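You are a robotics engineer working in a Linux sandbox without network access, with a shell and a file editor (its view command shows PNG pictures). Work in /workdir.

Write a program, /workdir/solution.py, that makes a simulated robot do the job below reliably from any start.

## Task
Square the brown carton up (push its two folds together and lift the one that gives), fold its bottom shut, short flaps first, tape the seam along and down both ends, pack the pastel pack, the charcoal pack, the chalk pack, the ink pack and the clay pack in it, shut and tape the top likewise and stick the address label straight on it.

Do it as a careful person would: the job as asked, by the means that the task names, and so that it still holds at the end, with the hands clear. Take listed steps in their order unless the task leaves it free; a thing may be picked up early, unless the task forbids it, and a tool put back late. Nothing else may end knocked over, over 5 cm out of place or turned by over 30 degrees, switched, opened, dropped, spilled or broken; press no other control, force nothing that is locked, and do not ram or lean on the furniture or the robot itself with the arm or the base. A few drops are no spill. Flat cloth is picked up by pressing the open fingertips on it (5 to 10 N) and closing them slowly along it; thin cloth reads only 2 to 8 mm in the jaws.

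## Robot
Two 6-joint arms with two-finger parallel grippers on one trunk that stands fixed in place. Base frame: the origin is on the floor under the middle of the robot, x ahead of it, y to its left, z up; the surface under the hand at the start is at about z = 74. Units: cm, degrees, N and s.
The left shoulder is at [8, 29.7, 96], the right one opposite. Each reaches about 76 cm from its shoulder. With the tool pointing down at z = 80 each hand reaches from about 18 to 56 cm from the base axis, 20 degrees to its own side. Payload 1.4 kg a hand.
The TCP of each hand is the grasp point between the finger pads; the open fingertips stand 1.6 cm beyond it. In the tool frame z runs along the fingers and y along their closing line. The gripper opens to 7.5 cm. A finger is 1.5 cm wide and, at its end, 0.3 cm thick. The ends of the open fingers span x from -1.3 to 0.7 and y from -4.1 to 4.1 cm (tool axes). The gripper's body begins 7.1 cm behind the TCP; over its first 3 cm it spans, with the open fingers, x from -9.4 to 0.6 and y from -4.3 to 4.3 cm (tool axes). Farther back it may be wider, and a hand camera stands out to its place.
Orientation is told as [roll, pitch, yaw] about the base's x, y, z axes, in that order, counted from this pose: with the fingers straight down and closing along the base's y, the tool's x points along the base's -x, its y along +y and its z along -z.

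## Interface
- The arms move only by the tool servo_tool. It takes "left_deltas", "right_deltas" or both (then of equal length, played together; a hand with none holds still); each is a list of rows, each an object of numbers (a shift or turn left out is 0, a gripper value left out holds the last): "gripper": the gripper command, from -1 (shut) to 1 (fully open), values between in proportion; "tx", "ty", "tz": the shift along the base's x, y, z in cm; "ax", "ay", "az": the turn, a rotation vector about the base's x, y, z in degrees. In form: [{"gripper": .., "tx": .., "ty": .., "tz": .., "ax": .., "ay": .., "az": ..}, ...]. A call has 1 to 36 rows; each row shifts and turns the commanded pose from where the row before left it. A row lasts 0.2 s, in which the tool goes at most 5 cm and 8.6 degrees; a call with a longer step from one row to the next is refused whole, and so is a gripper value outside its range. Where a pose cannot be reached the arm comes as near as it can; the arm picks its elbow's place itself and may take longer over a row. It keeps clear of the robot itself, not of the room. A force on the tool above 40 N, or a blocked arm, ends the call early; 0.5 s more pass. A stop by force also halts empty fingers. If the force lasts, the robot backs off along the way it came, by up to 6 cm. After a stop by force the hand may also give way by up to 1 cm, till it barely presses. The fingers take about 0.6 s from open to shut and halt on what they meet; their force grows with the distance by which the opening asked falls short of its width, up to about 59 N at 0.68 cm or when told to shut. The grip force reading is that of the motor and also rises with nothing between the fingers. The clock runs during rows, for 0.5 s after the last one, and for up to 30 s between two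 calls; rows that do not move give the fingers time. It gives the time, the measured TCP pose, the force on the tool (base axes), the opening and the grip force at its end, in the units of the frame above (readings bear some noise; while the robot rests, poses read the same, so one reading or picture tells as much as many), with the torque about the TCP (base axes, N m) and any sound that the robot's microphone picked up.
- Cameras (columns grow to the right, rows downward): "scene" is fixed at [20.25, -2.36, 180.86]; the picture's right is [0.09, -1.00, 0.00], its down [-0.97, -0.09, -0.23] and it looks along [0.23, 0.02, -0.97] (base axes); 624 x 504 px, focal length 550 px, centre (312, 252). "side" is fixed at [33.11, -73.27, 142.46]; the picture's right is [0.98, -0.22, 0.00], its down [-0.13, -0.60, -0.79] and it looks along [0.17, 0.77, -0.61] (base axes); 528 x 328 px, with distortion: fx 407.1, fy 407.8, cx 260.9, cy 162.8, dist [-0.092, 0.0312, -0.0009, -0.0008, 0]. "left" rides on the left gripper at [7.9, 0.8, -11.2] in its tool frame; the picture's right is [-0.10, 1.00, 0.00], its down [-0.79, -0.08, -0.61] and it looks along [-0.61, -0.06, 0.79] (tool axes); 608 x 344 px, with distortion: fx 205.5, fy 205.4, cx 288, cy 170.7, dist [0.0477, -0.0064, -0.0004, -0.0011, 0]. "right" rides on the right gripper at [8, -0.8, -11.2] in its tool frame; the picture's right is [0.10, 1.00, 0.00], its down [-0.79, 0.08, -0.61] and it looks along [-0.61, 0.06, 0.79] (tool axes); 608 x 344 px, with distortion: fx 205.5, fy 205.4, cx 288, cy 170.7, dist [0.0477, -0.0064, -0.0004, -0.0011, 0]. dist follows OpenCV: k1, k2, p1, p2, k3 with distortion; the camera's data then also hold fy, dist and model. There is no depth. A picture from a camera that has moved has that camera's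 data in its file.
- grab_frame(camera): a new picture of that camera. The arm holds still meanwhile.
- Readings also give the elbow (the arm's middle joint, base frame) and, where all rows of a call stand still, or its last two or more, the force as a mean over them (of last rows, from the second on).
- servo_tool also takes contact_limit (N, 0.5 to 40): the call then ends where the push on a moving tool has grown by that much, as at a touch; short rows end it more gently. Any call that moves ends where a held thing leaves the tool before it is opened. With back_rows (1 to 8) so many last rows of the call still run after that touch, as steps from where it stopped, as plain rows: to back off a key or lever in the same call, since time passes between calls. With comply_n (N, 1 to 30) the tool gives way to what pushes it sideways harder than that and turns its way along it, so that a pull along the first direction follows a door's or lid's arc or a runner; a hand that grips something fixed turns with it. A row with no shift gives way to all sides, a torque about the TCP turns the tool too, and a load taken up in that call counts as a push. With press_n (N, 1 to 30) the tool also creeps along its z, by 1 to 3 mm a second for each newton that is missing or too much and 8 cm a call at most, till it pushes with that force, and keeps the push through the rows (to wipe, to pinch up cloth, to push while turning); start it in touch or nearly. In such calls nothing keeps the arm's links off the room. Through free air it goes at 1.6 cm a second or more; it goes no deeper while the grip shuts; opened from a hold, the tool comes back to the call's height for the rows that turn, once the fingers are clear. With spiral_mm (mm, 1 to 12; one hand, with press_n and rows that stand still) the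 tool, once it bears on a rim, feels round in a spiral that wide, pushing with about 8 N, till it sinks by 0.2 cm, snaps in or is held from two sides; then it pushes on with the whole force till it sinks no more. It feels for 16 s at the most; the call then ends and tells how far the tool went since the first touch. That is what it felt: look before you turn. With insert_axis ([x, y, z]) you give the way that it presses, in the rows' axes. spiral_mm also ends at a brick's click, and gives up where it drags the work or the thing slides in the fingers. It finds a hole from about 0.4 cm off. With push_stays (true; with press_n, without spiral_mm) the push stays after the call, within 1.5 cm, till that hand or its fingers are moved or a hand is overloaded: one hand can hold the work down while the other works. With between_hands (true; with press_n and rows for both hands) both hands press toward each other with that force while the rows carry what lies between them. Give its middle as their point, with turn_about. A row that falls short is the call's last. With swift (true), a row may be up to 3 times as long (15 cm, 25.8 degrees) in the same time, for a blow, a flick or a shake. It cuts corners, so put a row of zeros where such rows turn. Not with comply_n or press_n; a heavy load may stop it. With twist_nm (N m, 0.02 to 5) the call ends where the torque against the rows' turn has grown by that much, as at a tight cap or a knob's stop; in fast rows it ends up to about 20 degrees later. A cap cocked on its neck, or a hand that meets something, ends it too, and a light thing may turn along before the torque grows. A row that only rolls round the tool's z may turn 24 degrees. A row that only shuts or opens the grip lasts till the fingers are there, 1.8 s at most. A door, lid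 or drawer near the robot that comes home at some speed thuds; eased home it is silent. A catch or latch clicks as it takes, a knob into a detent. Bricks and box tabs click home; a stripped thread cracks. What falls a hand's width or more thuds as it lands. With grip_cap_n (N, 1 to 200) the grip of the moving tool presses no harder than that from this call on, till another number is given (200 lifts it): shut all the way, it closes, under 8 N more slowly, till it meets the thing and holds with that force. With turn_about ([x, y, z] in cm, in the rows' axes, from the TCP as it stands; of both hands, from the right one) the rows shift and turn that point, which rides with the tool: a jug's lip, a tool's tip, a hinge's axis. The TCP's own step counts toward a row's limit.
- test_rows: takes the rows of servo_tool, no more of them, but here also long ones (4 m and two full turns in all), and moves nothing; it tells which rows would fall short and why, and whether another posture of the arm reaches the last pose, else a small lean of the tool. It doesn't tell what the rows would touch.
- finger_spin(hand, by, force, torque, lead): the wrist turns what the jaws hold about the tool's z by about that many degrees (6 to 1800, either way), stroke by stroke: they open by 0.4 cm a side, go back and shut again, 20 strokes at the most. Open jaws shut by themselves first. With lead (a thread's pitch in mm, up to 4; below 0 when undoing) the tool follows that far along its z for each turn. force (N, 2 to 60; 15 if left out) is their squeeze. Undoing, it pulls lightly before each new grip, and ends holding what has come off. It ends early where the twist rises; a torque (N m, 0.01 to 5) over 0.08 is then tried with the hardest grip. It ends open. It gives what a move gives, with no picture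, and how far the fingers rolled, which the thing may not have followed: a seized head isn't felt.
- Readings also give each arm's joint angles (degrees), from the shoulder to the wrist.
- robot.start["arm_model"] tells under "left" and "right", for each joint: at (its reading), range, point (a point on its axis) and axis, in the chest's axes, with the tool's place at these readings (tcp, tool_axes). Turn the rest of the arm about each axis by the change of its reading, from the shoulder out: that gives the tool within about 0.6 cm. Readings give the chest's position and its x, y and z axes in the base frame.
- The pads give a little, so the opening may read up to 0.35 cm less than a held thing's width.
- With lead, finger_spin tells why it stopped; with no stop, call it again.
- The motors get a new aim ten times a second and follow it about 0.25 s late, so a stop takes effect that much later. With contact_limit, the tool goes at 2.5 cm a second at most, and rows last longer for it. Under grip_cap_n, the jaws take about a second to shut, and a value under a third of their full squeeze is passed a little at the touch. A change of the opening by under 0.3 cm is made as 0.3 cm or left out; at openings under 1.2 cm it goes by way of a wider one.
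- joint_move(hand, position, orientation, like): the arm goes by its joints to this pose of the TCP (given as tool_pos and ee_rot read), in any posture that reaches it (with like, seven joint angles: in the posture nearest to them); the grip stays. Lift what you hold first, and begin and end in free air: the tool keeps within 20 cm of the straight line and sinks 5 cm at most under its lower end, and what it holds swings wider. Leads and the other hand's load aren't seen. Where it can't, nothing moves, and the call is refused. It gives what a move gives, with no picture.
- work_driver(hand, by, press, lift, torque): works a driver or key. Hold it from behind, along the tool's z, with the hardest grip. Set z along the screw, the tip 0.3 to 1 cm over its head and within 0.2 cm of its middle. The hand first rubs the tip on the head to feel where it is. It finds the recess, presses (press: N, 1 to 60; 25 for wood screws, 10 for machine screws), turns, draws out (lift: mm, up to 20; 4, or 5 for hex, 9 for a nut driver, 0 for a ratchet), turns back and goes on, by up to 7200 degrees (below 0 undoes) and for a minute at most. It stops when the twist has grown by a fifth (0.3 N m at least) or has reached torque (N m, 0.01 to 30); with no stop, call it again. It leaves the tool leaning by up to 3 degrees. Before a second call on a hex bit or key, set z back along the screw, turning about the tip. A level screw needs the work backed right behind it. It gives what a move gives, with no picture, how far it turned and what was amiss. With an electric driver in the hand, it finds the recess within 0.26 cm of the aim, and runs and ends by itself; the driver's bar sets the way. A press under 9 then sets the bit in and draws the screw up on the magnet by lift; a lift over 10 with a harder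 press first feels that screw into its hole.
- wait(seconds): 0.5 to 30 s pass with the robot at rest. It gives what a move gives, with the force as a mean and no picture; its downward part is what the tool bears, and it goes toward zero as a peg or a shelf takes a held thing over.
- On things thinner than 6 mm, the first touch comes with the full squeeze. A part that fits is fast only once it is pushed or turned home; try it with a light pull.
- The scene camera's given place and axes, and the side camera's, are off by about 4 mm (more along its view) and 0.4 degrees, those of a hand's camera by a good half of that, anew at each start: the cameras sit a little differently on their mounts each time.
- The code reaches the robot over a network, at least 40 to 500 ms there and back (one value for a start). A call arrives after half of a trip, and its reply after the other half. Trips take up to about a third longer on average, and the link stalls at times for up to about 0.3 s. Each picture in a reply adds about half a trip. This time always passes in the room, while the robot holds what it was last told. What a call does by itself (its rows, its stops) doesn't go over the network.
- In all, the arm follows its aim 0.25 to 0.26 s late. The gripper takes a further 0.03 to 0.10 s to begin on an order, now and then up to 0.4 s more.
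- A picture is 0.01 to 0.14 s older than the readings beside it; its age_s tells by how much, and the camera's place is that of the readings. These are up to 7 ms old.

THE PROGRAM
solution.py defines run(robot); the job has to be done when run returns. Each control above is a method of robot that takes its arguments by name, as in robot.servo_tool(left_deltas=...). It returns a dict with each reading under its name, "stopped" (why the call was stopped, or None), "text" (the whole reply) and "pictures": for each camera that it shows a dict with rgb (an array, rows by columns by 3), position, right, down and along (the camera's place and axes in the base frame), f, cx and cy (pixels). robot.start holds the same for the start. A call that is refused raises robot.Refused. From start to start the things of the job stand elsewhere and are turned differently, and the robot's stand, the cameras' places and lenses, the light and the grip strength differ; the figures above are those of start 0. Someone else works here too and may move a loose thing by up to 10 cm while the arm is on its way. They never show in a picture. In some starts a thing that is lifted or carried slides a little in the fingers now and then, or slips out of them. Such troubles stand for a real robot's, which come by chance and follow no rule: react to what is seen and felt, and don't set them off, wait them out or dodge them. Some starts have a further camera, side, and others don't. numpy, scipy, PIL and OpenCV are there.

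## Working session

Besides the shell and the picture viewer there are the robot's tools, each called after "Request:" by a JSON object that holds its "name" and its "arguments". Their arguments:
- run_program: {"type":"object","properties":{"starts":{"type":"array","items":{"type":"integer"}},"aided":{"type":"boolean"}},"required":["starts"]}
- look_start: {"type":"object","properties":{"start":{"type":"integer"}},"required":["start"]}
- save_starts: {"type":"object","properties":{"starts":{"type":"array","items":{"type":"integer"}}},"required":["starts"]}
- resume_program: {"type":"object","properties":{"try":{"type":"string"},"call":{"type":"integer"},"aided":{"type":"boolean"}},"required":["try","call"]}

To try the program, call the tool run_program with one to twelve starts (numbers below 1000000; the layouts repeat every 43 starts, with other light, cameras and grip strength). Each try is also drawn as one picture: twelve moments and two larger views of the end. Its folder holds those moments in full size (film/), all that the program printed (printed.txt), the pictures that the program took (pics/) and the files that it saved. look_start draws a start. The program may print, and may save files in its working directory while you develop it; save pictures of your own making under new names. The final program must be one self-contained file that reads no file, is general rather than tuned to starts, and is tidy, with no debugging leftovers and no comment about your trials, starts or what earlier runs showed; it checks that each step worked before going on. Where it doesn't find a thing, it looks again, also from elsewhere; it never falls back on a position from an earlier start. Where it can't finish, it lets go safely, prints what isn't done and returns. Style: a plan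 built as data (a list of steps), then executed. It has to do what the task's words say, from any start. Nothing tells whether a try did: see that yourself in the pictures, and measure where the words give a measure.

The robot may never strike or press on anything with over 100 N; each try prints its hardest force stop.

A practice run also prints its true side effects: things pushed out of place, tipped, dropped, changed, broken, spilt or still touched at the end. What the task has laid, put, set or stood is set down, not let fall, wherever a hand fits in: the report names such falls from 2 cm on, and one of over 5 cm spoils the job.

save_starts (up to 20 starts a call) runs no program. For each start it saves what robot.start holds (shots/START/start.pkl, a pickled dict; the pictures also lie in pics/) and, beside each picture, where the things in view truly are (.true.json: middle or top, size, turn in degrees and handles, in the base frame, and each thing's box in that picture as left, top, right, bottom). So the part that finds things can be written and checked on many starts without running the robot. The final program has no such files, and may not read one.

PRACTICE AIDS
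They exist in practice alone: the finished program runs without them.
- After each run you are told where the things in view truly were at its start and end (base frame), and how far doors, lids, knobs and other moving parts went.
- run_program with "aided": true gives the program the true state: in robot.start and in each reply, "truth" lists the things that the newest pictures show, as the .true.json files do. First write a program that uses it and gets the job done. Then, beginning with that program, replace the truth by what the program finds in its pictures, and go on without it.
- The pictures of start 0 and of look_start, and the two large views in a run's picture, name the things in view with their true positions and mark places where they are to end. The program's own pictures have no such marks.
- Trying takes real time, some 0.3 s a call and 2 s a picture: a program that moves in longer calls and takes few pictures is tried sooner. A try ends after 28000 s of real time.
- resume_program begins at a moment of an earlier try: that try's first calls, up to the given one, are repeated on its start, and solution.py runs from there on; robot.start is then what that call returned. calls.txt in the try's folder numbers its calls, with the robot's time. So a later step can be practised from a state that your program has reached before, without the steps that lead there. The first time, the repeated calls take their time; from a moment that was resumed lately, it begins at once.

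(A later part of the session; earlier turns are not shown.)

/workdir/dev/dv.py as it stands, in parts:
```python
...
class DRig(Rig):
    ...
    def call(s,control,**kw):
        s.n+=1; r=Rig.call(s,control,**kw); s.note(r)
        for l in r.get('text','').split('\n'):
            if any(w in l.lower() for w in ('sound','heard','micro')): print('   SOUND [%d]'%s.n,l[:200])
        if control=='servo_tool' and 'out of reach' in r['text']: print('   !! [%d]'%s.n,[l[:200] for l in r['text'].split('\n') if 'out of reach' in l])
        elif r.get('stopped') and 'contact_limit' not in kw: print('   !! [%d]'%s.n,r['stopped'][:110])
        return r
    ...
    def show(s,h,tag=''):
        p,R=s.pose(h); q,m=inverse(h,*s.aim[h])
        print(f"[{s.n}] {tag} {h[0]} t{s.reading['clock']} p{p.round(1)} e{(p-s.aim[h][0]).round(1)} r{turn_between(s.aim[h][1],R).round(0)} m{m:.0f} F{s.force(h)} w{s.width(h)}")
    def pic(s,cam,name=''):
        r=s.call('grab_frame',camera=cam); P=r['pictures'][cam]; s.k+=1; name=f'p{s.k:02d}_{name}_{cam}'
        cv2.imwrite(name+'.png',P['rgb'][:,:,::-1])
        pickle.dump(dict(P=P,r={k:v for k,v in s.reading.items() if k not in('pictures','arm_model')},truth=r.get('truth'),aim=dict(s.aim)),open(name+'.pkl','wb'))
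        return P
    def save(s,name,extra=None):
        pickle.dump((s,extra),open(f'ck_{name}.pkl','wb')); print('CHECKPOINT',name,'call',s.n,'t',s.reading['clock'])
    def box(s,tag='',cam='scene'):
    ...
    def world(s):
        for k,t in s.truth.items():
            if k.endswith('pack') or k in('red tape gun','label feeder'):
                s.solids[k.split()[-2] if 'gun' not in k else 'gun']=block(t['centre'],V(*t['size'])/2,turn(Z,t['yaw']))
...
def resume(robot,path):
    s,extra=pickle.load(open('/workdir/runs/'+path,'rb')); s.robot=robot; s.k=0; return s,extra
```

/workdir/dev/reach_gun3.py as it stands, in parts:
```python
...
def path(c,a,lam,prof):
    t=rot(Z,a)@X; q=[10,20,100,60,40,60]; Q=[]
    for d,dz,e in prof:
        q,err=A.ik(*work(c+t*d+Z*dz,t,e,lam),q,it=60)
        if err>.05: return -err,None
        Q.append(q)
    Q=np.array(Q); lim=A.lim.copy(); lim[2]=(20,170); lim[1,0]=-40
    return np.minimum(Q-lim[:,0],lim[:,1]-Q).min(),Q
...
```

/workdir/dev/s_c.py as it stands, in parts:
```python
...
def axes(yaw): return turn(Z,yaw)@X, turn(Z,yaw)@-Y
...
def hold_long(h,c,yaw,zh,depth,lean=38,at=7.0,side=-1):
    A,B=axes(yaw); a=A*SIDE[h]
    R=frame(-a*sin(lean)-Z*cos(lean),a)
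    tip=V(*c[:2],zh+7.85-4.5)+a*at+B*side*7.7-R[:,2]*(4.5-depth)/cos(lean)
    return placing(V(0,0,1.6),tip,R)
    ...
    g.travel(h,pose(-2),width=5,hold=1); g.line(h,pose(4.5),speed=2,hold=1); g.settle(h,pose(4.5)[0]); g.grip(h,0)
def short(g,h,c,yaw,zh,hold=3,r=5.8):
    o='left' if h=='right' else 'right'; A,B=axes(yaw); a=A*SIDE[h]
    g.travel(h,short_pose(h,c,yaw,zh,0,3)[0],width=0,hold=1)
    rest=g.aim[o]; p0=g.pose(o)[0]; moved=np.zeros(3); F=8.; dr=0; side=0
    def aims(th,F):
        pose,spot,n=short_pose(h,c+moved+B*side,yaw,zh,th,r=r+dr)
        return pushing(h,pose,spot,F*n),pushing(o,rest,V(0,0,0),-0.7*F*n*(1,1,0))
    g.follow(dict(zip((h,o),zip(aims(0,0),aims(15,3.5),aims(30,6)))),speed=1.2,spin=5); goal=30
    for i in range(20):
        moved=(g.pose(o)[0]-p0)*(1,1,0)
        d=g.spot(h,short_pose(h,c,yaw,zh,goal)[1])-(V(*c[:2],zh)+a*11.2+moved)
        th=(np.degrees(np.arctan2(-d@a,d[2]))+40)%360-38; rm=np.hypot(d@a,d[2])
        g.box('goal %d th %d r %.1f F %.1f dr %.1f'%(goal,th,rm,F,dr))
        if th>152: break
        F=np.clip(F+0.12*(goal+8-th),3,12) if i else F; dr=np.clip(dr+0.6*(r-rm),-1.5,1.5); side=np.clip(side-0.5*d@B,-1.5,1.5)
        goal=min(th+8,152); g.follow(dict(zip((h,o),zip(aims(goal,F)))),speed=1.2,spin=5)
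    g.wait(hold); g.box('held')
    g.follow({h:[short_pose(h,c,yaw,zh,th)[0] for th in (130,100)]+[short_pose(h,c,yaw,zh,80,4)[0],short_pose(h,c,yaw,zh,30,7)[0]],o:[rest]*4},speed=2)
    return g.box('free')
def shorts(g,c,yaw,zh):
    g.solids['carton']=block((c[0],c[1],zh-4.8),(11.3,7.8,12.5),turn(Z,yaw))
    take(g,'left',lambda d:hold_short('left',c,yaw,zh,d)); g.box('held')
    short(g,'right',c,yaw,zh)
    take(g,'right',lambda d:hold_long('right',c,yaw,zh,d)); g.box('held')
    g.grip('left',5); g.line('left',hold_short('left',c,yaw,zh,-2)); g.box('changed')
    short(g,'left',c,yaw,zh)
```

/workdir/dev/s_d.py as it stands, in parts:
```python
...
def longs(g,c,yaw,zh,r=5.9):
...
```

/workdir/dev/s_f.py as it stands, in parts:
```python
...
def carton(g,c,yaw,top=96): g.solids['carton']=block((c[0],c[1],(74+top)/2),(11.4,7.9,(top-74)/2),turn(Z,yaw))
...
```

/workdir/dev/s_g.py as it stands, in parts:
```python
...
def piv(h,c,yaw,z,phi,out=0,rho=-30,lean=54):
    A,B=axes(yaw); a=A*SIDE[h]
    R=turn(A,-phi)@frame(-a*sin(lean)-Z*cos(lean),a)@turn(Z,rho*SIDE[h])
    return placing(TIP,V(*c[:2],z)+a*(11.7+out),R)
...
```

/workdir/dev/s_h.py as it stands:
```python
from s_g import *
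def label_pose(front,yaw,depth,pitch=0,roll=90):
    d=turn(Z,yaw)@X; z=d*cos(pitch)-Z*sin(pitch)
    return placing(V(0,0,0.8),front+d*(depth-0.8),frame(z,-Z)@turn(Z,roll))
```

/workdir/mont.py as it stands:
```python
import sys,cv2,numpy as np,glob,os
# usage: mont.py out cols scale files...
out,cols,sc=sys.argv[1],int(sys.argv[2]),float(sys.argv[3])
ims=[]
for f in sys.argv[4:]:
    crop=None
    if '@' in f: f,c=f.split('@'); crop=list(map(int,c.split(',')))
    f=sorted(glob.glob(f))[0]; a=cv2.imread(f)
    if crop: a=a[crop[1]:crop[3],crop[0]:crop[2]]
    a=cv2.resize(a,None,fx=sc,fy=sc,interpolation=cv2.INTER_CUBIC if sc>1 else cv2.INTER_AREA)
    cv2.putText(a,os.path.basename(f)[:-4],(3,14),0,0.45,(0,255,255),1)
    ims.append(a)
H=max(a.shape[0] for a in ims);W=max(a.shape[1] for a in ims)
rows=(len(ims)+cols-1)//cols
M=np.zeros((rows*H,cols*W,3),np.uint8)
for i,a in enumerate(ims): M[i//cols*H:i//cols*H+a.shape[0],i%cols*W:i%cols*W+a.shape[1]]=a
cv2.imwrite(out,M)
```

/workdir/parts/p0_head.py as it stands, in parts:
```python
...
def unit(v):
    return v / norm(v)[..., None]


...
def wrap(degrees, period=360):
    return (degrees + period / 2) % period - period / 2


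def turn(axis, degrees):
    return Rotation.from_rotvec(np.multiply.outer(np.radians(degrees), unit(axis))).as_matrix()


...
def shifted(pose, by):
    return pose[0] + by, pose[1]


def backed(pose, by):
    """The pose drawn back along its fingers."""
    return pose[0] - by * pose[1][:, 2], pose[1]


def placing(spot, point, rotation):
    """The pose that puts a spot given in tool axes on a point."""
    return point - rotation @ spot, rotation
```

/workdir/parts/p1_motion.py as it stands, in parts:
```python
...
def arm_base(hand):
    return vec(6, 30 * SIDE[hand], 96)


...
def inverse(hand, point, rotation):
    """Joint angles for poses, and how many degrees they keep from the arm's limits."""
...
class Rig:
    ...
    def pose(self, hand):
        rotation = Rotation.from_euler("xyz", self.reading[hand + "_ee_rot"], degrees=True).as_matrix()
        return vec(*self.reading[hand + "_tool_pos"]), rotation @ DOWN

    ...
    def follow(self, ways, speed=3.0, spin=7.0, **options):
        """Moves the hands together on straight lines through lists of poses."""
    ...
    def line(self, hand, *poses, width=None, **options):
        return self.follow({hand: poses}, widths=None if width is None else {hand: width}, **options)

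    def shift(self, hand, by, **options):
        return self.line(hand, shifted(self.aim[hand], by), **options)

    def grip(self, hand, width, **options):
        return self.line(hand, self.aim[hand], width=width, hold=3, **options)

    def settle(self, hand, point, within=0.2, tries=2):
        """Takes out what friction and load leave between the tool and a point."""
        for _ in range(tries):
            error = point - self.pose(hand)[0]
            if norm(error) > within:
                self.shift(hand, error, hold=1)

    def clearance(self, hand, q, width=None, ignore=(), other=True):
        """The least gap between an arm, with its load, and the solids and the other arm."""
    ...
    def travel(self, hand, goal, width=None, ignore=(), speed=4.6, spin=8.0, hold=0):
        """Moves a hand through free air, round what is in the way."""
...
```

Request:
{"name": "resume_program", "arguments": {"try": "075_start39", "call": 305, "aided": true}}

```text
start 39: the program ran to its end; ended at 440 s after 27 calls; force stops 0; side effects: none; picture: runs/076_start39/film.png
truly, at the start (base frame, cm): brown carton middle [33.1, 3.2, 74.2], turned -80.0 degrees; pastel pack middle [41.2, 26.0, 75.2], turned -178.0 degrees; brown carton inside top [28.7, 2.5, 81.8], turned -80.0 degrees; charcoal pack middle [30.7, 37.0, 75.1], turned 94.0 degrees; chalk pack middle [55.1, 13.8, 75.4], turned -60.0 degrees; ink pack middle [63.8, 33.4, 76.0], turned -92.0 degrees; clay pack middle [63.3, 2.5, 75.2], turned -75.0 degrees; address label middle [68.5, -21.7, 81.5], turned -100.0 degrees; brown carton front bottom flap middle [24.3, 1.8, 74.2], turned to 0.0 degrees (shut 90.0, open 0.0); brown carton left bottom flap middle [24.1,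 5.3, 74.8], turned to 0.0 degrees (shut 90.0, open 0.0); brown carton back bottom flap middle [26.8, -13.0, 75.1], turned to 0.0 degrees (shut 90.0, open 0.0); brown carton left wall middle [32.5, 6.7, 74.8], turned to 2.0 degrees (shut 90.0, open 0.0); brown carton back wall middle [35.6, -11.5, 75.1], turned to 178.0 degrees (shut 90.0, open 0.0); brown carton right bottom flap middle [27.8, -16.4, 74.4], turned to -0.0 degrees (shut 90.0, open 0.0); brown carton right wall middle [36.2, -15.0, 74.4], turned to 2.0 degrees (shut 90.0, open 0.0); brown carton front top flap middle [41.8, 4.7, 74.2], turned to 0.0 degrees (shut 90.0, open 0.0)
truly, at the end (base frame, cm): brown carton middle [30.7, 0.3, 86.6], turned -82.0 degrees; pastel pack middle [41.2, 26.0, 75.2], turned -178.0 degrees; brown carton inside top [38.3, 1.4, 91.1], turned -82.0 degrees; charcoal pack middle [30.7, 37.0, 75.1], turned 94.0 degrees; chalk pack middle [55.1, 13.8, 75.4], turned -60.0 degrees; ink pack middle [63.8, 33.4, 76.0], turned -92.0 degrees; clay pack middle [63.3, 2.5, 75.2], turned -75.0 degrees; address label middle [38.1, 1.5, 91.9], turned -56.0 degrees; brown carton front bottom flap middle [34.5, 0.9, 91.7], turned to 90.4 degrees (shut 90.0, open 0.0); brown carton left bottom flap middle [37.1, 8.4, 91.0], turned to 95.5 degrees (shut 90.0, open 0.0); brown carton right bottom flap middle [39.6, -6.1, 91.2], turned to 91.2 degrees (shut 90.0, open 0.0); brown carton left wall middle [36.7, 12.2, 86.6], turned to 87.5 degrees (shut 90.0, open 0.0); brown carton back bottom flap middle [42.2, 1.4, 91.7], turned to 90.2 degrees (shut 90.0, open 0.0); brown carton right wall middle [40.0, -9.9, 86.6], turned to 87.5 degrees (shut 90.0, open 0.0); brown carton front top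 flap middle [30.7, 0.3, 77.8], turned to 0.5 degrees (shut 90.0, open 0.0); brown carton back wall middle [46.0, 1.9, 86.6], turned to 92.5 degrees (shut 90.0, open 0.0)
truly, parts that move: brown carton front bottom flap turns from 90 (shut) to 0 (open) degrees: 0 at the start, 0 to 90.4 on the way, 90.4 at the end; brown carton left bottom flap turns from 90 (shut) to 0 (open) degrees: 0 at the start, 0 to 95.5 on the way, 95.5 at the end; brown carton back bottom flap turns from 90 (shut) to 0 (open) degrees: 0 at the start, 0 to 90.3 on the way, 90.2 at the end; brown carton left wall turns from 90 (shut) to 0 (open) degrees: 2 at the start, 2 to 87.5 on the way, 87.5 at the end; brown carton back wall turns from 90 (shut) to 0 (open) degrees: 178 at the start, 92.5 to 178 on the way, 92.5 at the end; brown carton right bottom flap turns from 90 (shut) to 0 (open) degrees: -0 at the start, -0 to 91.3 on the way, 91.2 at the end; brown carton right wall turns from 90 (shut) to 0 (open) degrees: 2 at the start, 2 to 87.5 on the way, 87.5 at the end; brown carton front top flap turns from 90 (shut) to 0 (open) degrees: 0 at the start, 0 to 1.1 on the way, 0.5 at the end
pressed label s 0.3 b -0.4 up 1.45 -61.0 15 [91.9, 94.8] F [1.9 1.2 1. ] [-0.7  2.4 14.1]
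open label s 0.3 b -0.4 up 1.05 -61.0 11 [91.8, 93.9] F [ 1.6 -0.2 -0.4] [-0.5  2.2 12.8]
back label s 0.1 b -0.3 up 0.25 -61.0 6 [91.8, 92.4] F [ 1.5  2.9 -0.4] [-0.7  0.8 13. ]
back2 label s 0.1 b -0.3 up 0.25 -61.0 6 [91.8, 92.3] F [1.8 2.1 0. ] [-0.9  1.7 12.2]
off label s 0.0 b -0.5 up 0.05 -61.0 0 [91.9, 92.0] F [1.1 1.7 0. ] [-1.5  0.9 -0.3]
p1 label s -0.1 b -0.1 up 0.05 -58.0 0 [91.8, 91.9] F [ 1.1  1.  -0.1] [-1.8  1.4 -1.4]
p-1 label s -0.2 b -0.0 up 0.05 -55.0 0 [91.8, 91.9] F [ 0.8  1.2 -1.2] [ 0.   0.1 -1.4]
p-4 label s -0.2 b 0.4 up 0.05 -56.0 0 [91.8, 91.9] F [ 0.8  2.2 -0.3] [-0.9  1.2 -1. ]
end label s -0.2 b 0.4 up 0.05 -56.0 0 [91.8, 91.9] F [0.3 3.  0.2] [ 2.2 -2.3  0.9]
```

```bash
cd /workdir/runs/076_start39 && python3 ../../mont.py ../../v/a.png 5 2 $(for f in p*_side.png; do echo $f@180,60,320,180; done)
```

```text
(no output)
```

View /workdir/v/a.png

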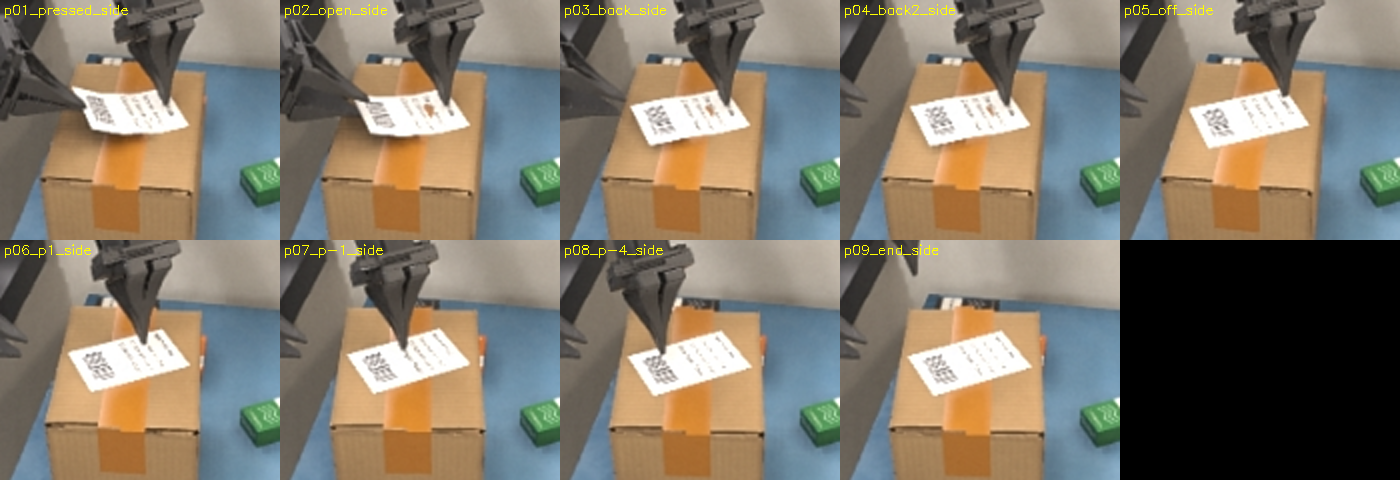

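```bash
cd /workdir
cat > dev/s_i.py <<'EOF'
from s_h import *
PACKS={'pastel':(5.6,8.5,2.4),'charcoal':(4,10,2.2),'chalk':(5.2,8.2,2.8),'ink':(4.2,6.2,4),'clay':(4.5,7,2.4)}
PAD=V(-0.3,0,0.9)
def pack_pose(top,yaw,pitch=0,roll=0): return placing(PAD,top-Z*1.0,turn(Z,yaw)@turn(X,roll)@turn(Y,-pitch)@DOWN)
def see_pack(g,name):
    g.call('grab_frame',camera='scene'); t=g.truth[name+' pack']; return V(*t['centre'][:2],t['foot_top_z'][1]),t['yaw']+90
def grasps(g,name,top,yaw):
    out=[]
    for flip in (0,180):
        for pitch in range(-50,51,5):
            for roll in (0,8,-8,15,-15):
                P=pack_pose(top,yaw+flip,pitch,roll); q,m=inverse('left',*P); q2,m2=inverse('left',*backed(P,4))
                if min(m,m2)>7:
                    c=g.clearance('left',q,PACKS[name][0]+2,ignore=(name,'table'))
                    out.append((abs(pitch)+2*abs(roll)+30*max(0,0.5-c)+0.3*max(0,20-m),yaw+flip,pitch,roll))
    return sorted(out)
def seize(g,name,top,yaw,pitch,roll,cap=12):
    P=pack_pose(top,yaw,pitch,roll); w=min(PACKS[name][0]+2.4,7.5)
    g.travel('left',backed(P,4),width=w,hold=1); g.settle('left',backed(P,4)[0],0.3,1); g.line('left',shifted(g.aim['left'],4*P[1][:,2]),speed=1.5,hold=1); g.settle('left',P[0],0.3,1)
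    g.grip('left',0,grip_cap_n=cap); g.show('left','seized'); print('   grip',g.reading['left_finger_force'])
def rel(g,name,c,yaw):
    t=g.truth[name+' pack']; A,B=axes(yaw); d=V(*t['centre'])-V(*c[:2],74.8); print('   ',name,'s %.1f b %.1f z %.1f yaw %d tilt %d'%(d@A,d@B,t['foot_top_z'][0],wrap(t['yaw']+90-yaw,180),t['tilt']))
def stow(g,name,c,yaw,b,floor,across=False):
    h='left'; A,B=axes(yaw); w,l,t=PACKS[name]; top=floor+t; ty=yaw-90 if across else yaw; roll=0 if across else 10*np.sign(b)
    P=lambda s,b,z,pitch=0,roll=0: pack_pose(V(*c[:2],z)+A*s+B*b,ty,pitch,-roll)
    def reach(s,b,z):
        for tilt in range(0,40,3):
            for Pq in (P(s,b,z),):
                out=unit((Pq[0]-arm_base(h))*(1,1,0)); R=turn(np.cross(Z,out),-tilt)@Pq[1]; Q=placing(PAD,Pq[0]+Pq[1]@PAD,R)
                if inverse(h,*Q)[1]>5: return Q
    g.load[h]=np.array([(x,0,t/2,2.8) for x in (-2.2,2.2)])
    g.line(h,backed(g.aim[h],4),speed=2)
    s0,b0=(0,b) if across else (-2,0.3*b)
    g.travel(h,reach(s0,b0,94.5+t),hold=1,ignore=(name,))
    g.line(h,reach(s0,b0,91),reach(s0,b0,86.5),speed=2,hold=1); g.settle(h,reach(s0,b0,86.5)[0],0.3,1); g.pic(h,name); g.box('over')
    off=g.aim[h][0]-g.pose(h)[0]
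    way=[P(0,b,top+1.5)] if across else [P(s0,b0,max(83.2,top+2.5)),P(0,b,max(min(top+3,83),top+1.5),0,roll),P(0,b,top+1.2,0,roll)]
    g.line(h,*[shifted(p,off*(1,1,0)) for p in way],speed=1.2,spin=5,hold=1); g.settle(h,way[-1][0],0.3,1); g.show(h,'in'); g.box('in'); g.pic(h,name)
    g.shift(h,-Z*1.4,speed=0.7,hold=1); g.show(h,'down'); g.call('grab_frame',camera=h); rel(g,name,c,yaw)
    g.grip(h,w+0.9); g.load[h]=np.zeros((0,4))
    g.line(h,backed(g.aim[h],2.5),*([] if across else [P(-1,b0,max(83.2,top+3))]),reach(s0,b0,87),reach(s0,b0,96),speed=2)
    g.travel(h,(V(28,24,96),turn(Z,30)@DOWN)); c2,y2=g.box('after'); rel(g,name,c2,y2); g.pic('scene',name); return c2,y2
EOF
cat > solution.py <<'EOF'
import sys; sys.path.insert(0,'/workdir/dev')
from s_i import *
def run(robot):
    g,_=resume(robot,'069_start39/ck_straight.pkl'); g.reading=robot.start; g.n=287
    for h in SIDE: g.aim[h]=piv(h,V(41,0),90,82.6,0,3,rho=-70,lean=42)
    c,yaw=g.box('start'); carton(g,c,yaw,92.5); g.world()
    g.follow({h:[shifted(g.aim[h],V(0,3*SIDE[h],6))] for h in SIDE})
    g.travel('right',(V(30,-32,96),DOWN)); g.travel('left',(V(28,24,96),DOWN)); g.save('ready',(c,yaw))
    for name,b,floor in (('pastel',3.7,74.8),('charcoal',-3.7,74.8),('chalk',-3.7,77.0)):
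        top,py=see_pack(g,name); G=grasps(g,name,top,py); print(name,G[:2])
        seize(g,name,top,*G[0][1:]); g.solids.pop(name)
        c,yaw=stow(g,name,c,yaw,b,floor); carton(g,c,yaw,92.5); g.save(name,(c,yaw))
EOF
```

```text
(no output)
```

Request:
{"name": "resume_program", "arguments": {"try": "071_start39", "call": 287, "aided": true}}

```text
start 39: the program crashed; ended at 409 s after 11 calls; force stops 0; side effects: pastel pack is still touched; picture: runs/077_start39/film.png
truly, at the start (base frame, cm): brown carton middle [33.1, 3.2, 74.2], turned -80.0 degrees; pastel pack middle [41.2, 26.0, 75.2], turned -178.0 degrees; brown carton inside top [28.7, 2.5, 81.8], turned -80.0 degrees; charcoal pack middle [30.7, 37.0, 75.1], turned 94.0 degrees; chalk pack middle [55.1, 13.8, 75.4], turned -60.0 degrees; ink pack middle [63.8, 33.4, 76.0], turned -92.0 degrees; clay pack middle [63.3, 2.5, 75.2], turned -75.0 degrees; address label middle [68.5, -21.7, 81.5], turned -100.0 degrees; brown carton front bottom flap middle [24.3, 1.8, 74.2], turned to 0.0 degrees (shut 90.0, open 0.0); brown carton left bottom flap middle [24.1, 5.3, 74.8], turned to 0.0 degrees (shut 90.0, open 0.0); brown carton back bottom flap middle [26.8, -13.0, 75.1], turned to 0.0 degrees (shut 90.0, open 0.0); brown carton left wall middle [32.5, 6.7, 74.8], turned to 2.0 degrees (shut 90.0, open 0.0); brown carton back wall middle [35.6, -11.5, 75.1], turned to 178.0 degrees (shut 90.0, open 0.0); brown carton right bottom flap middle [27.8, -16.4, 74.4], turned to -0.0 degrees (shut 90.0, open 0.0); brown carton right wall middle [36.2, -15.0, 74.4], turned to 2.0 degrees (shut 90.0, open 0.0); brown carton front top flap middle [41.8, 4.7, 74.2], turned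 to 0.0 degrees (shut 90.0, open 0.0)
truly, at the end (base frame, cm): brown carton middle [50.2, 0.0, 79.2], turned -93.0 degrees; brown carton inside top [42.5, 0.3, 74.8], turned -93.0 degrees; charcoal pack middle [30.7, 37.0, 75.1], turned 94.0 degrees; chalk pack middle [55.1, 13.8, 75.4], turned -60.0 degrees; ink pack middle [63.8, 33.4, 76.0], turned -92.0 degrees; clay pack middle [63.3, 2.5, 75.2], turned -75.0 degrees; address label middle [68.5, -21.7, 81.5], turned -100.0 degrees; brown carton left wall middle [43.0, 11.2, 79.2], turned to 87.5 degrees (shut 90.0, open 0.0); brown carton left top flap middle [43.0, 11.1, 87.7], turned to 0.9 degrees (shut 90.0, open 0.0); brown carton left bottom flap middle [43.0, 7.4, 74.8], turned to 93.0 degrees (shut 90.0, open 0.0); red tape gun middle [44.9, -34.4, 76.9], turned 50.0 degrees; brown carton right top flap middle [41.9, -11.1, 87.7], turned to 1.2 degrees (shut 90.0, open 0.0); brown carton back wall middle [34.8, 0.1, 79.2], turned to 92.5 degrees (shut 90.0, open 0.0); brown carton back bottom flap middle [38.6, -0.1, 74.2], turned to 90.3 degrees (shut 90.0, open 0.0); brown carton front bottom flap middle [46.3, 0.1, 74.2], turned to 90.4 degrees (shut 90.0, open 0.0); brown carton back top flap middle [34.9, 0.1, 88.1], turned to 1.3 degrees (shut 90.0, open 0.0)
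truly, parts that move: brown carton front bottom flap turns from 90 (shut) to 0 (open) degrees: 0 at the start, 0 to 90.4 on the way, 90.4 at the end; brown carton left bottom flap turns from 90 (shut) to 0 (open) degrees: 0 at the start, 0 to 95.6 on the way, 93 at the end; brown carton back bottom flap turns from 90 (shut) to 0 (open) degrees: 0 at the start, 0 to 90.3 on the way, 90.3 at the end; brown carton left wall turns from 90 (shut) to 0 (open) degrees: 2 at the start, 2 to 87.6 on the way, 87.5 at the end; brown carton back wall turns from 90 (shut) to 0 (open) degrees: 178 at the start, 92.5 to 178 on the way, 92.5 at the end; brown carton right bottom flap turns from 90 (shut) to 0 (open) degrees: -0 at the start, -0 to 91.4 on the way, 90.6 at the end; brown carton right wall turns from 90 (shut) to 0 (open) degrees: 2 at the start, 2 to 87.5 on the way, 87.5 at the end; brown carton front top flap turns from 90 (shut) to 0 (open) degrees: 0 at the start, -0.2 to 0.8 on the way, -0.2 at the end
start c [42.5  0.  79.2] yaw 87.0 axis [[0.0, 0.0, -1.0]] shear 87.5 lb93 rb91 F [ 0. -0.  1.] [0. 1. 1.]
CHECKPOINT ready call 291 t 397.6
pastel [(0.0, -88.0, 0, 0), (0.0, 92.0, 0, 0)]
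[297] seized l t407.5 p[41.  26.4 75.9] e[ 0.3 -0.2  0.2] r[ 0. -2. -1.] m43 F[ 0.6 -0.6  1.3] w5.58
   grip 10.1
Traceback (most recent call last):
  File "solution.py", line 12, in run
    c,yaw=stow(g,name,c,yaw,b,floor); carton(g,c,yaw,92.5); g.save(name,(c,yaw))
          ~~~~^^^^^^^^^^^^^^^^^^^^^^
  File "/workdir/dev/s_i.py", line 34, in stow
    g.travel(h,reach(s0,b0,94.5+t),hold=1,ignore=(name,))
    ~~~~~~~~^^^^^^^^^^^^^^^^^^^^^^^^^^^^^^^^^^^^^^^^^^^^^
  File "/workdir/parts/p1_motion.py", line 222, in travel
    way = self.route(hand, goal, None if width is None else max(width, self.width(hand)), ignore)
  File "/workdir/dev/dv.py", line 20, in route
    w=Rig.route(s,h,goal,width,ignore); q=np.array([np.interp(np.linspace(0,3,31),range(4),j) for j in w.T]).T; c=s.clearance(h,q,width,ignore)
  File "/workdir/parts/p1_motion.py", line 197, in route
    (start, _), (end, margin) = inverse(hand, *self.aim[hand]), inverse(hand, *goal)
                                                                ~~~~~~~^^^^^^^^^^^^^
TypeError: Value after * must be an iterable, not NoneType
```

```bash
cd /workdir/dev && python3 - <<'EOF'
from s_i import *
for z in (97,92,87):
  for tilt in (0,10,20,30,40):
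    Pq=pack_pose(V(42.5+1,-2,z),87); out=unit((Pq[0]-arm_base('left'))*(1,1,0)); R=turn(np.cross(Z,out),-tilt)@Pq[1]; Q=placing(PAD,Pq[0]+Pq[1]@PAD,R)
    print(z,tilt,*inverse('left',*Q))
EOF
```

```text
97 0 [ 36.5   55.46  25.03  99.51  90.   123.5 ] -11.508372284579082
97 10 [ 36.21  36.15  61.24  72.64  89.21 123.28] -5.276280895212949
97 20 [ 35.89  25.53  81.07  53.46  88.34 123.19] -5.185659682233492
97 30 [ 35.57  17.79  96.93  35.38  87.41 123.26] -5.259765057019976
97 40 [ 35.25  12.49 110.44  17.2   86.47 123.53] -5.5294574331877016
92 0 [ 36.5   48.65  49.44  81.91  90.   123.5 ] -5.498330766035878
92 10 [ 36.21  36.    72.86  61.17  89.21 123.28] -5.276280895212949
92 20 [ 35.89  27.16  90.17  42.74  88.34 123.19] -5.185659682233492
92 30 [ 35.57  20.85 104.62  24.63  87.41 123.26] -5.259765057019976
92 40 [ 35.25  17.1  117.     6.03  86.47 123.53] -5.5294574331877016
87 0 [ 36.5   48.66  60.81  70.53  90.   123.5 ] -5.498330766035878
87 10 [ 36.21  38.15  80.88  51.    89.21 123.28] -5.276280895212949
87 20 [ 35.89  30.68  96.76  32.62  88.34 123.19] -5.185659682233492
87 30 [ 35.57  25.78 110.16  14.16  87.41 123.26] -5.259765057019976
87 40 [ 35.25  23.7  121.46  -5.03  86.47 123.53] -5.5294574331877016
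```

```bash
cd /workdir/dev && python3 - <<'EOF'
from s_i import *
for c in ((38,2),(42.5,0),(42,5),(46,2)):
  s=str(c)
  for z in (97,92,87,83,77):
    for tilt in range(0,50,2):
      Pq=pack_pose(V(c[0]+1,c[1]+2,z),87-180); out=unit((Pq[0]-arm_base('left'))*(1,1,0)); R=turn(np.cross(Z,out),-tilt)@Pq[1]; Q=placing(PAD,Pq[0]+Pq[1]@PAD,R)
      if inverse('left',*Q)[1]>5: break
    s+=' z%d:%d'%(z,tilt)
  print(s)
EOF
sed -i 's/ty=yaw-90 if across else yaw; roll=0 if across else 10\*np.sign(b)/ty=yaw-90 if across else yaw-180; roll=0 if across else -10*np.sign(b)/; s/(0,b) if across else (-2,0.3\*b)/(0,b) if across else (2,0.3*b)/; s/\[P(-1,b0,max/[P(1,b0,max/' s_i.py; python3 - <<'EOF'
import sys; sys.path.insert(0,'/workdir/dev')
from s_i import *
print(pack_pose(V(0,0,0),-93,0,10)[1][:,2], axes(87))
EOF
```

```text
(38, 2) z97:4 z92:0 z87:0 z83:0 z77:0
(42.5, 0) z97:10 z92:4 z87:0 z83:0 z77:0
(42, 5) z97:6 z92:0 z87:0 z83:0 z77:0
(46, 2) z97:12 z92:6 z87:2 z83:0 z77:0
[ 0.17 -0.01 -0.98] (array([0.05, 1.  , 0.  ]), array([ 1.  , -0.05,  0.  ]))
```

```bash
cd /workdir && cat > solution.py <<'EOF'
import sys; sys.path.insert(0,'/workdir/dev')
from s_i import *
def run(robot):
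    g,(c,yaw)=resume(robot,'077_start39/ck_ready.pkl')
    for name,b,floor in (('pastel',3.7,74.8),('charcoal',-3.7,74.8),('chalk',-3.7,77.0)):
        top,py=see_pack(g,name); G=grasps(g,name,top,py); print(name,G[:2])
        seize(g,name,top,*G[0][1:]); g.solids.pop(name)
        c,yaw=stow(g,name,c,yaw,b,floor); carton(g,c,yaw,92.5); g.save(name,(c,yaw))
EOF
```

```text
(no output)
```

Request:
{"name": "resume_program", "arguments": {"try": "077_start39", "call": 291, "aided": true}}

```text
start 39: the program ran to its end; ended at 496 s after 69 calls; force stops 0; side effects: none; picture: runs/078_start39/film.png
truly, at the start (base frame, cm): brown carton middle [33.1, 3.2, 74.2], turned -80.0 degrees; pastel pack middle [41.2, 26.0, 75.2], turned -178.0 degrees; brown carton inside top [28.7, 2.5, 81.8], turned -80.0 degrees; charcoal pack middle [30.7, 37.0, 75.1], turned 94.0 degrees; chalk pack middle [55.1, 13.8, 75.4], turned -60.0 degrees; ink pack middle [63.8, 33.4, 76.0], turned -92.0 degrees; clay pack middle [63.3, 2.5, 75.2], turned -75.0 degrees; address label middle [68.5, -21.7, 81.5], turned -100.0 degrees; brown carton front bottom flap middle [24.3, 1.8, 74.2], turned to 0.0 degrees (shut 90.0, open 0.0); brown carton left bottom flap middle [24.1, 5.3, 74.8], turned to 0.0 degrees (shut 90.0, open 0.0); brown carton back bottom flap middle [26.8, -13.0, 75.1], turned to 0.0 degrees (shut 90.0, open 0.0); brown carton left wall middle [32.5, 6.7, 74.8], turned to 2.0 degrees (shut 90.0, open 0.0); brown carton back wall middle [35.6, -11.5, 75.1], turned to 178.0 degrees (shut 90.0, open 0.0); brown carton right bottom flap middle [27.8, -16.4, 74.4], turned to -0.0 degrees (shut 90.0, open 0.0); brown carton right wall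 middle [36.2, -15.0, 74.4], turned to 2.0 degrees (shut 90.0, open 0.0); brown carton front top flap middle [41.8, 4.7, 74.2], turned to 0.0 degrees (shut 90.0, open 0.0)
truly, at the end (base frame, cm): brown carton middle [50.5, -0.4, 79.2], turned -91.0 degrees; pastel pack middle [46.1, 0.1, 75.8], turned -179.0 degrees; brown carton inside top [42.8, -0.2, 74.8], turned -91.0 degrees; charcoal pack middle [39.9, -0.3, 75.8], turned 0.0 degrees; chalk pack middle [40.3, 1.7, 78.3], turned 178.0 degrees; ink pack middle [63.8, 33.4, 76.0], turned -92.0 degrees; clay pack middle [63.3, 2.5, 75.2], turned -75.0 degrees; address label middle [68.5, -21.7, 81.5], turned -100.0 degrees; brown carton left top flap middle [43.0, 10.7, 87.7], turned to -1.5 degrees (shut 90.0, open 0.0); red tape gun middle [44.9, -34.4, 76.9], turned 50.0 degrees; brown carton right top flap middle [42.6, -11.8, 87.7], turned to -1.4 degrees (shut 90.0, open 0.0); brown carton left wall middle [43.0, 10.6, 79.2], turned to 87.5 degrees (shut 90.0, open 0.0); brown carton back top flap middle [35.2, -0.7, 88.1], turned to 1.0 degrees (shut 90.0, open 0.0); brown carton right wall middle [42.5, -11.7, 79.2], turned to 87.5 degrees (shut 90.0, open 0.0); brown carton back wall middle [35.1, -0.7, 79.2], turned to 92.5 degrees (shut 90.0, open 0.0); brown carton left bottom flap middle [43.1, 6.8, 74.6], turned to 89.9 degrees (shut 90.0, open 0.0)
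truly, parts that move: brown carton front bottom flap turns from 90 (shut) to 0 (open) degrees: 0 at the start, 0 to 90.4 on the way, 90.3 at the end; brown carton left bottom flap turns from 90 (shut) to 0 (open) degrees: 0 at the start, 0 to 93 on the way, 89.9 at the end; brown carton back bottom flap turns from 90 (shut) to 0 (open) degrees: 0 at the start, 0 to 90.3 on the way, 90.2 at the end; brown carton left wall turns from 90 (shut) to 0 (open) degrees: 2 at the start, 2 to 87.5 on the way, 87.5 at the end; brown carton back wall turns from 90 (shut) to 0 (open) degrees: 178 at the start, 92.5 to 178 on the way, 92.5 at the end; brown carton right bottom flap turns from 90 (shut) to 0 (open) degrees: -0 at the start, -0 to 90.6 on the way, 90 at the end; brown carton right wall turns from 90 (shut) to 0 (open) degrees: 2 at the start, 2 to 87.5 on the way, 87.5 at the end; brown carton front top flap turns from 90 (shut) to 0 (open) degrees: 0 at the start, -1.5 to 0 on the way, -1.5 at the end

   grip 10.6
over c [42.5  0.  79.2] yaw 87.0 axis [[0.0, 0.0, -1.0]] shear 87.5 bb90 fb90 lb93 F [ 1. -3. -1.] [ 2. -0.  1.]
[305] in l t419.3 p[46.3  0.2 78.3] e[ 0.5 -0.2  1.2] r[-1. -2. -2.] m38 F[-0.1  0.4  1.2] w5.58
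in c [43.3 -0.  79.2] yaw 86.0 axis [[0.0, 0.0, -1.0]] shear 87.5 bb90 fb90 lb93 rb91 F [-0.  0.  1.] [ 2. -0. -0.]
[308] down l t420.9 p[46.4  0.  77.6] e[ 0.6 -0.3  1.9] r[-1. -2. -2.] m40 F[0.7 0.  5.4] w5.58
    pastel s 0.6 b 4.3 z 74.7 yaw -1 tilt 11
after c [43.7  0.  79.2] yaw 87.0 axis [[0.0, 0.0, -1.0]] shear 87.5 lb90 F [ 3. -0.  1.] [ 1. -0.  1.]
    pastel s 0.7 b 2.4 z 74.4 yaw 2 tilt 3
CHECKPOINT pastel call 314 t 430.6
charcoal [(0.0, 364.0, 0, 0), (5.0, 364.0, -5, 0)]
[320] seized l t439.9 p[30.1 37.  75.7] e[ 0.2 -0.1  0.2] r[ 1.  0. -1.] m45 F[0.4 1.  1.6] w3.96
   grip 9.9
   route left [321] clearance [ 1.6  3.7  5.2  7.5  8.9  5.   4.6  4.4  2.7  1.2 -0. ]
over c [43.7  0.  79.2] yaw 87.0 axis [[0.0, 0.0, -1.0]] shear 87.5 bb90 fb90 lb90 F [ 1. -1.  1.] [ 2. -0. -0.]
[328] in l t452.1 p[40.7  0.2 78.7] e[ 1.  -0.2  1.6] r[-1. -3. -1.] m17 F[0.2 0.6 1.3] w3.95
in c [43.7  0.  79.2] yaw 87.0 axis [[0.0, 0.0, -1.0]] shear 87.5 bb90 fb90 lb90 rb90 F [0. 1. 1.] [0. 0. 1.]
[331] down l t453.6 p[40.7  0.  78.4] e[ 1.1 -0.4  2.8] r[-2. -3. -1.] m19 F[0.2 0.2 3.8] w3.95
    charcoal s 0.3 b -2.6 z 76.3 yaw 0 tilt 9
after c [43.8 -0.  79.2] yaw 87.0 axis [[0.0, 0.0, -1.0]] shear 87.5 lb90 F [ 3. -1.  1.] [ 1. -0.  0.]
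    charcoal s 0.2 b -2.8 z 74.7 yaw 0 tilt 0
CHECKPOINT charcoal call 337 t 462.7
chalk [(np.float64(58.13961612757227), 31.0, -5, -15), (np.float64(77.47116762772164), 31.0, 0, -15)]
[343] seized l t472.6 p[55.2 13.9 76.6] e[1.  0.3 1.3] r[ 1. -2. -1.] m27 F[1.2 0.7 3.8] w5.61
   grip 13.1
   route left [344] clearance [-0.5  0.7  2.   5.8  6.3  6.1  6.9  6.6  4.3  2.2  0.3]
over c [43.1 -0.4 79.2] yaw 90.0 axis [[0.0, 0.0, -1.0]] shear 87.5 bb90 fb90 lb90 F [ 1. -2. -0.] [ 0. -1. -1.]
[351] in l t485.6 p[40.2  0.7 80.2] e[ 0.5  0.2 -0.1] r[-0. -1. -1.] m12 F[ 2.5 -2.   0.2] w5.6
in c [43.  -0.4 79.2] yaw 90.0 axis [[0.0, 0.0, -1.0]] shear 87.5 bb90 fb90 lb90 rb90 F [ 2. -2.  0.] [ 0. -1.  0.]
[354] down l t487.2 p[40.2  0.6 79.5] e[0.5 0.1 0.7] r[-0. -1. -1.] m14 F[ 2.4 -2.4  4.5] w5.59
    chalk s 1.6 b -3.4 z 76.9 yaw 0 tilt 3
after c [42.8 -0.6 79.2] yaw 89.0 axis [[0.0, 0.0, -1.0]] shear 87.5 lb90 F [ 2. -0.  1.] [-0. -0. -1.]
    chalk s 2.2 b -2.5 z 76.9 yaw -1 tilt 0
CHECKPOINT chalk call 360 t 495.6
```

```bash
cd /workdir/runs/078_start39 && python3 ../../mont.py ../../v/a.png 3 0.85 p01*.png p02*.png p03*.png@100,160,460,504 p04*.png p05*.png p06*.png@100,160,460,504 p07*.png p08*.png p09*.png@100,160,460,504
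```

```text
(no output)
```

View /workdir/v/a.png

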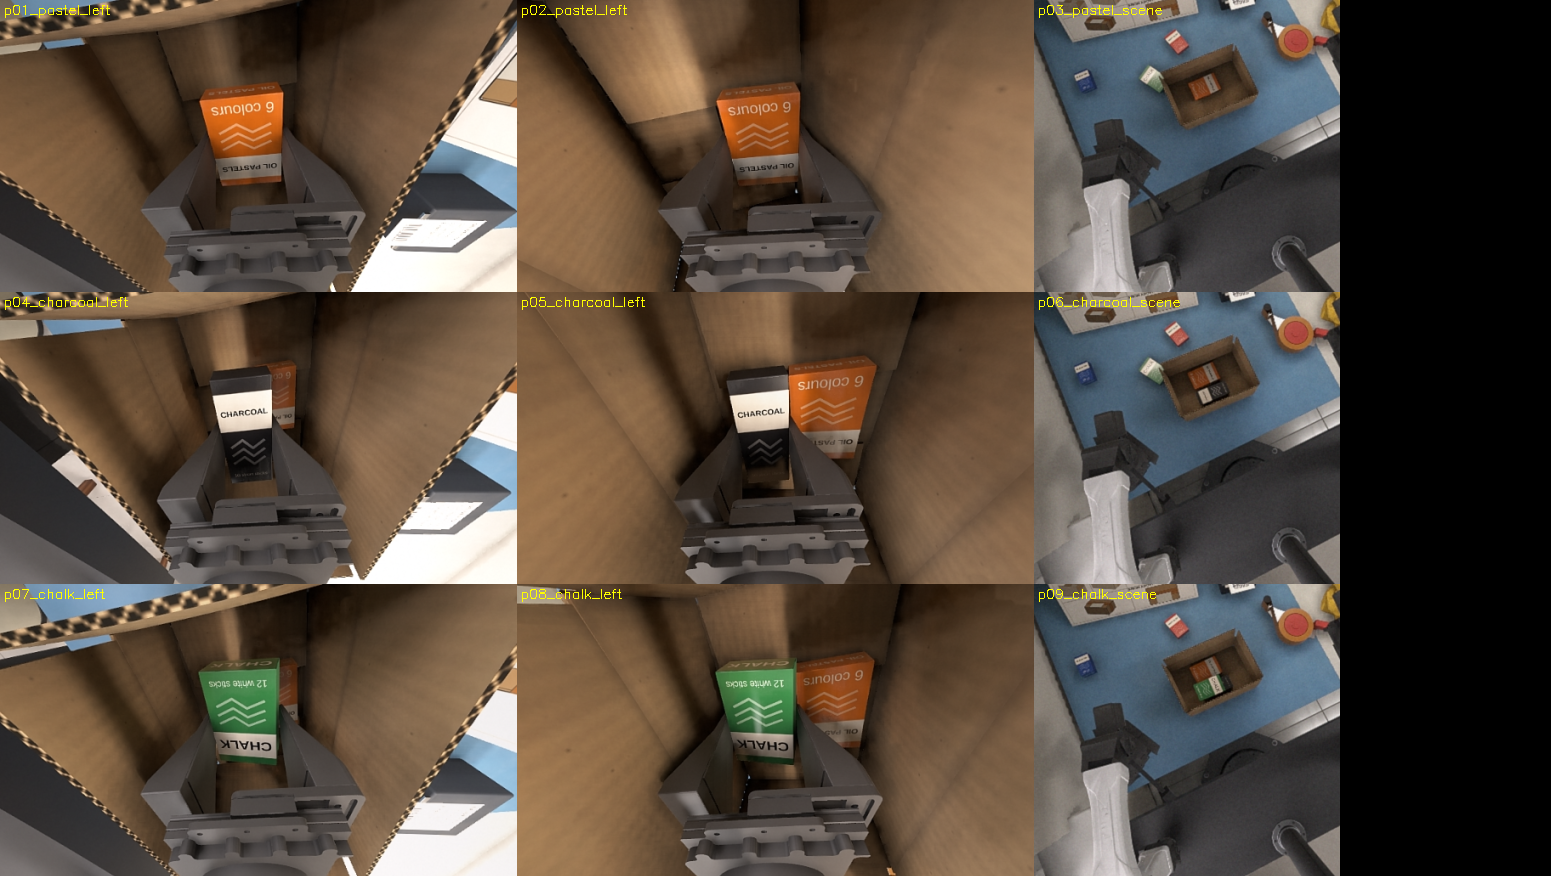

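```bash
cd /workdir && sed -i 's/def short(g,h,c,yaw,zh,hold=3,r=5.8):/def short(g,h,c,yaw,zh,hold=3,r=5.8,lim=152):/; s/if th>152: break/if th>lim: break/; s/goal=min(th+8,152)/goal=min(th+8,lim)/; s/def shorts(g,c,yaw,zh):/def shorts(g,c,yaw,zh,**k):/; s/short(g,.right.,c,yaw,zh)$/c,yaw=short(g,"right",c,yaw,zh,**k)/; s/    short(g,.left.,c,yaw,zh)$/    return short(g,"left",c,yaw,zh,**k)/' dev/s_c.py && sed -i 's/for th in (130,100)\]/for th in (min(130,lim-5),100)]/' dev/s_c.py && grep -n "longs(" -B6 -A6 runs/045_start39/solution.py | head -30; cat > solution.py <<'EOF'
import sys; sys.path.insert(0,'/workdir/dev')
from s_i import *
def run(robot):
    g,(c,yaw)=resume(robot,'077_start39/ck_ready.pkl'); zh=84.3
    c,yaw=shorts(g,c,yaw,zh,lim=118,hold=2)
    g.grip('right',5); g.line('right',hold_long('right',c,yaw,zh,-2)); c,yaw=g.box('shorts'); g.save('tshort',(c,yaw))
    longs(g,c,yaw,zh); g.pic('scene'); g.pic('side')
EOF
```

```text
1-import sys; sys.path.insert(0,'/workdir/dev')
2-from s_d import *
3-def run(robot):
4-    g,_=resume(robot,'044_start39/ck_short.pkl')
5-    c,yaw=V(38.9,-0.5,86.6),105
6-    g.grip('right',5); g.line('right',hold_long('right',c,yaw,91.3,-2)); c,yaw=g.box('let go')
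7:    c,yaw=longs(g,c,yaw+1,91.3)
8-    g.save('roof',(c,yaw))
9-    g.solids['carton']=block((c[0],c[1],85),(11.3,7.8,11),turn(Z,yaw))
10-    g.shift('right',V(0,-8,4))
11-    hold_seam(g,c,yaw,91.3); g.pic('scene'); g.pic('left')
12-    g.save('seam',(c,yaw))
```

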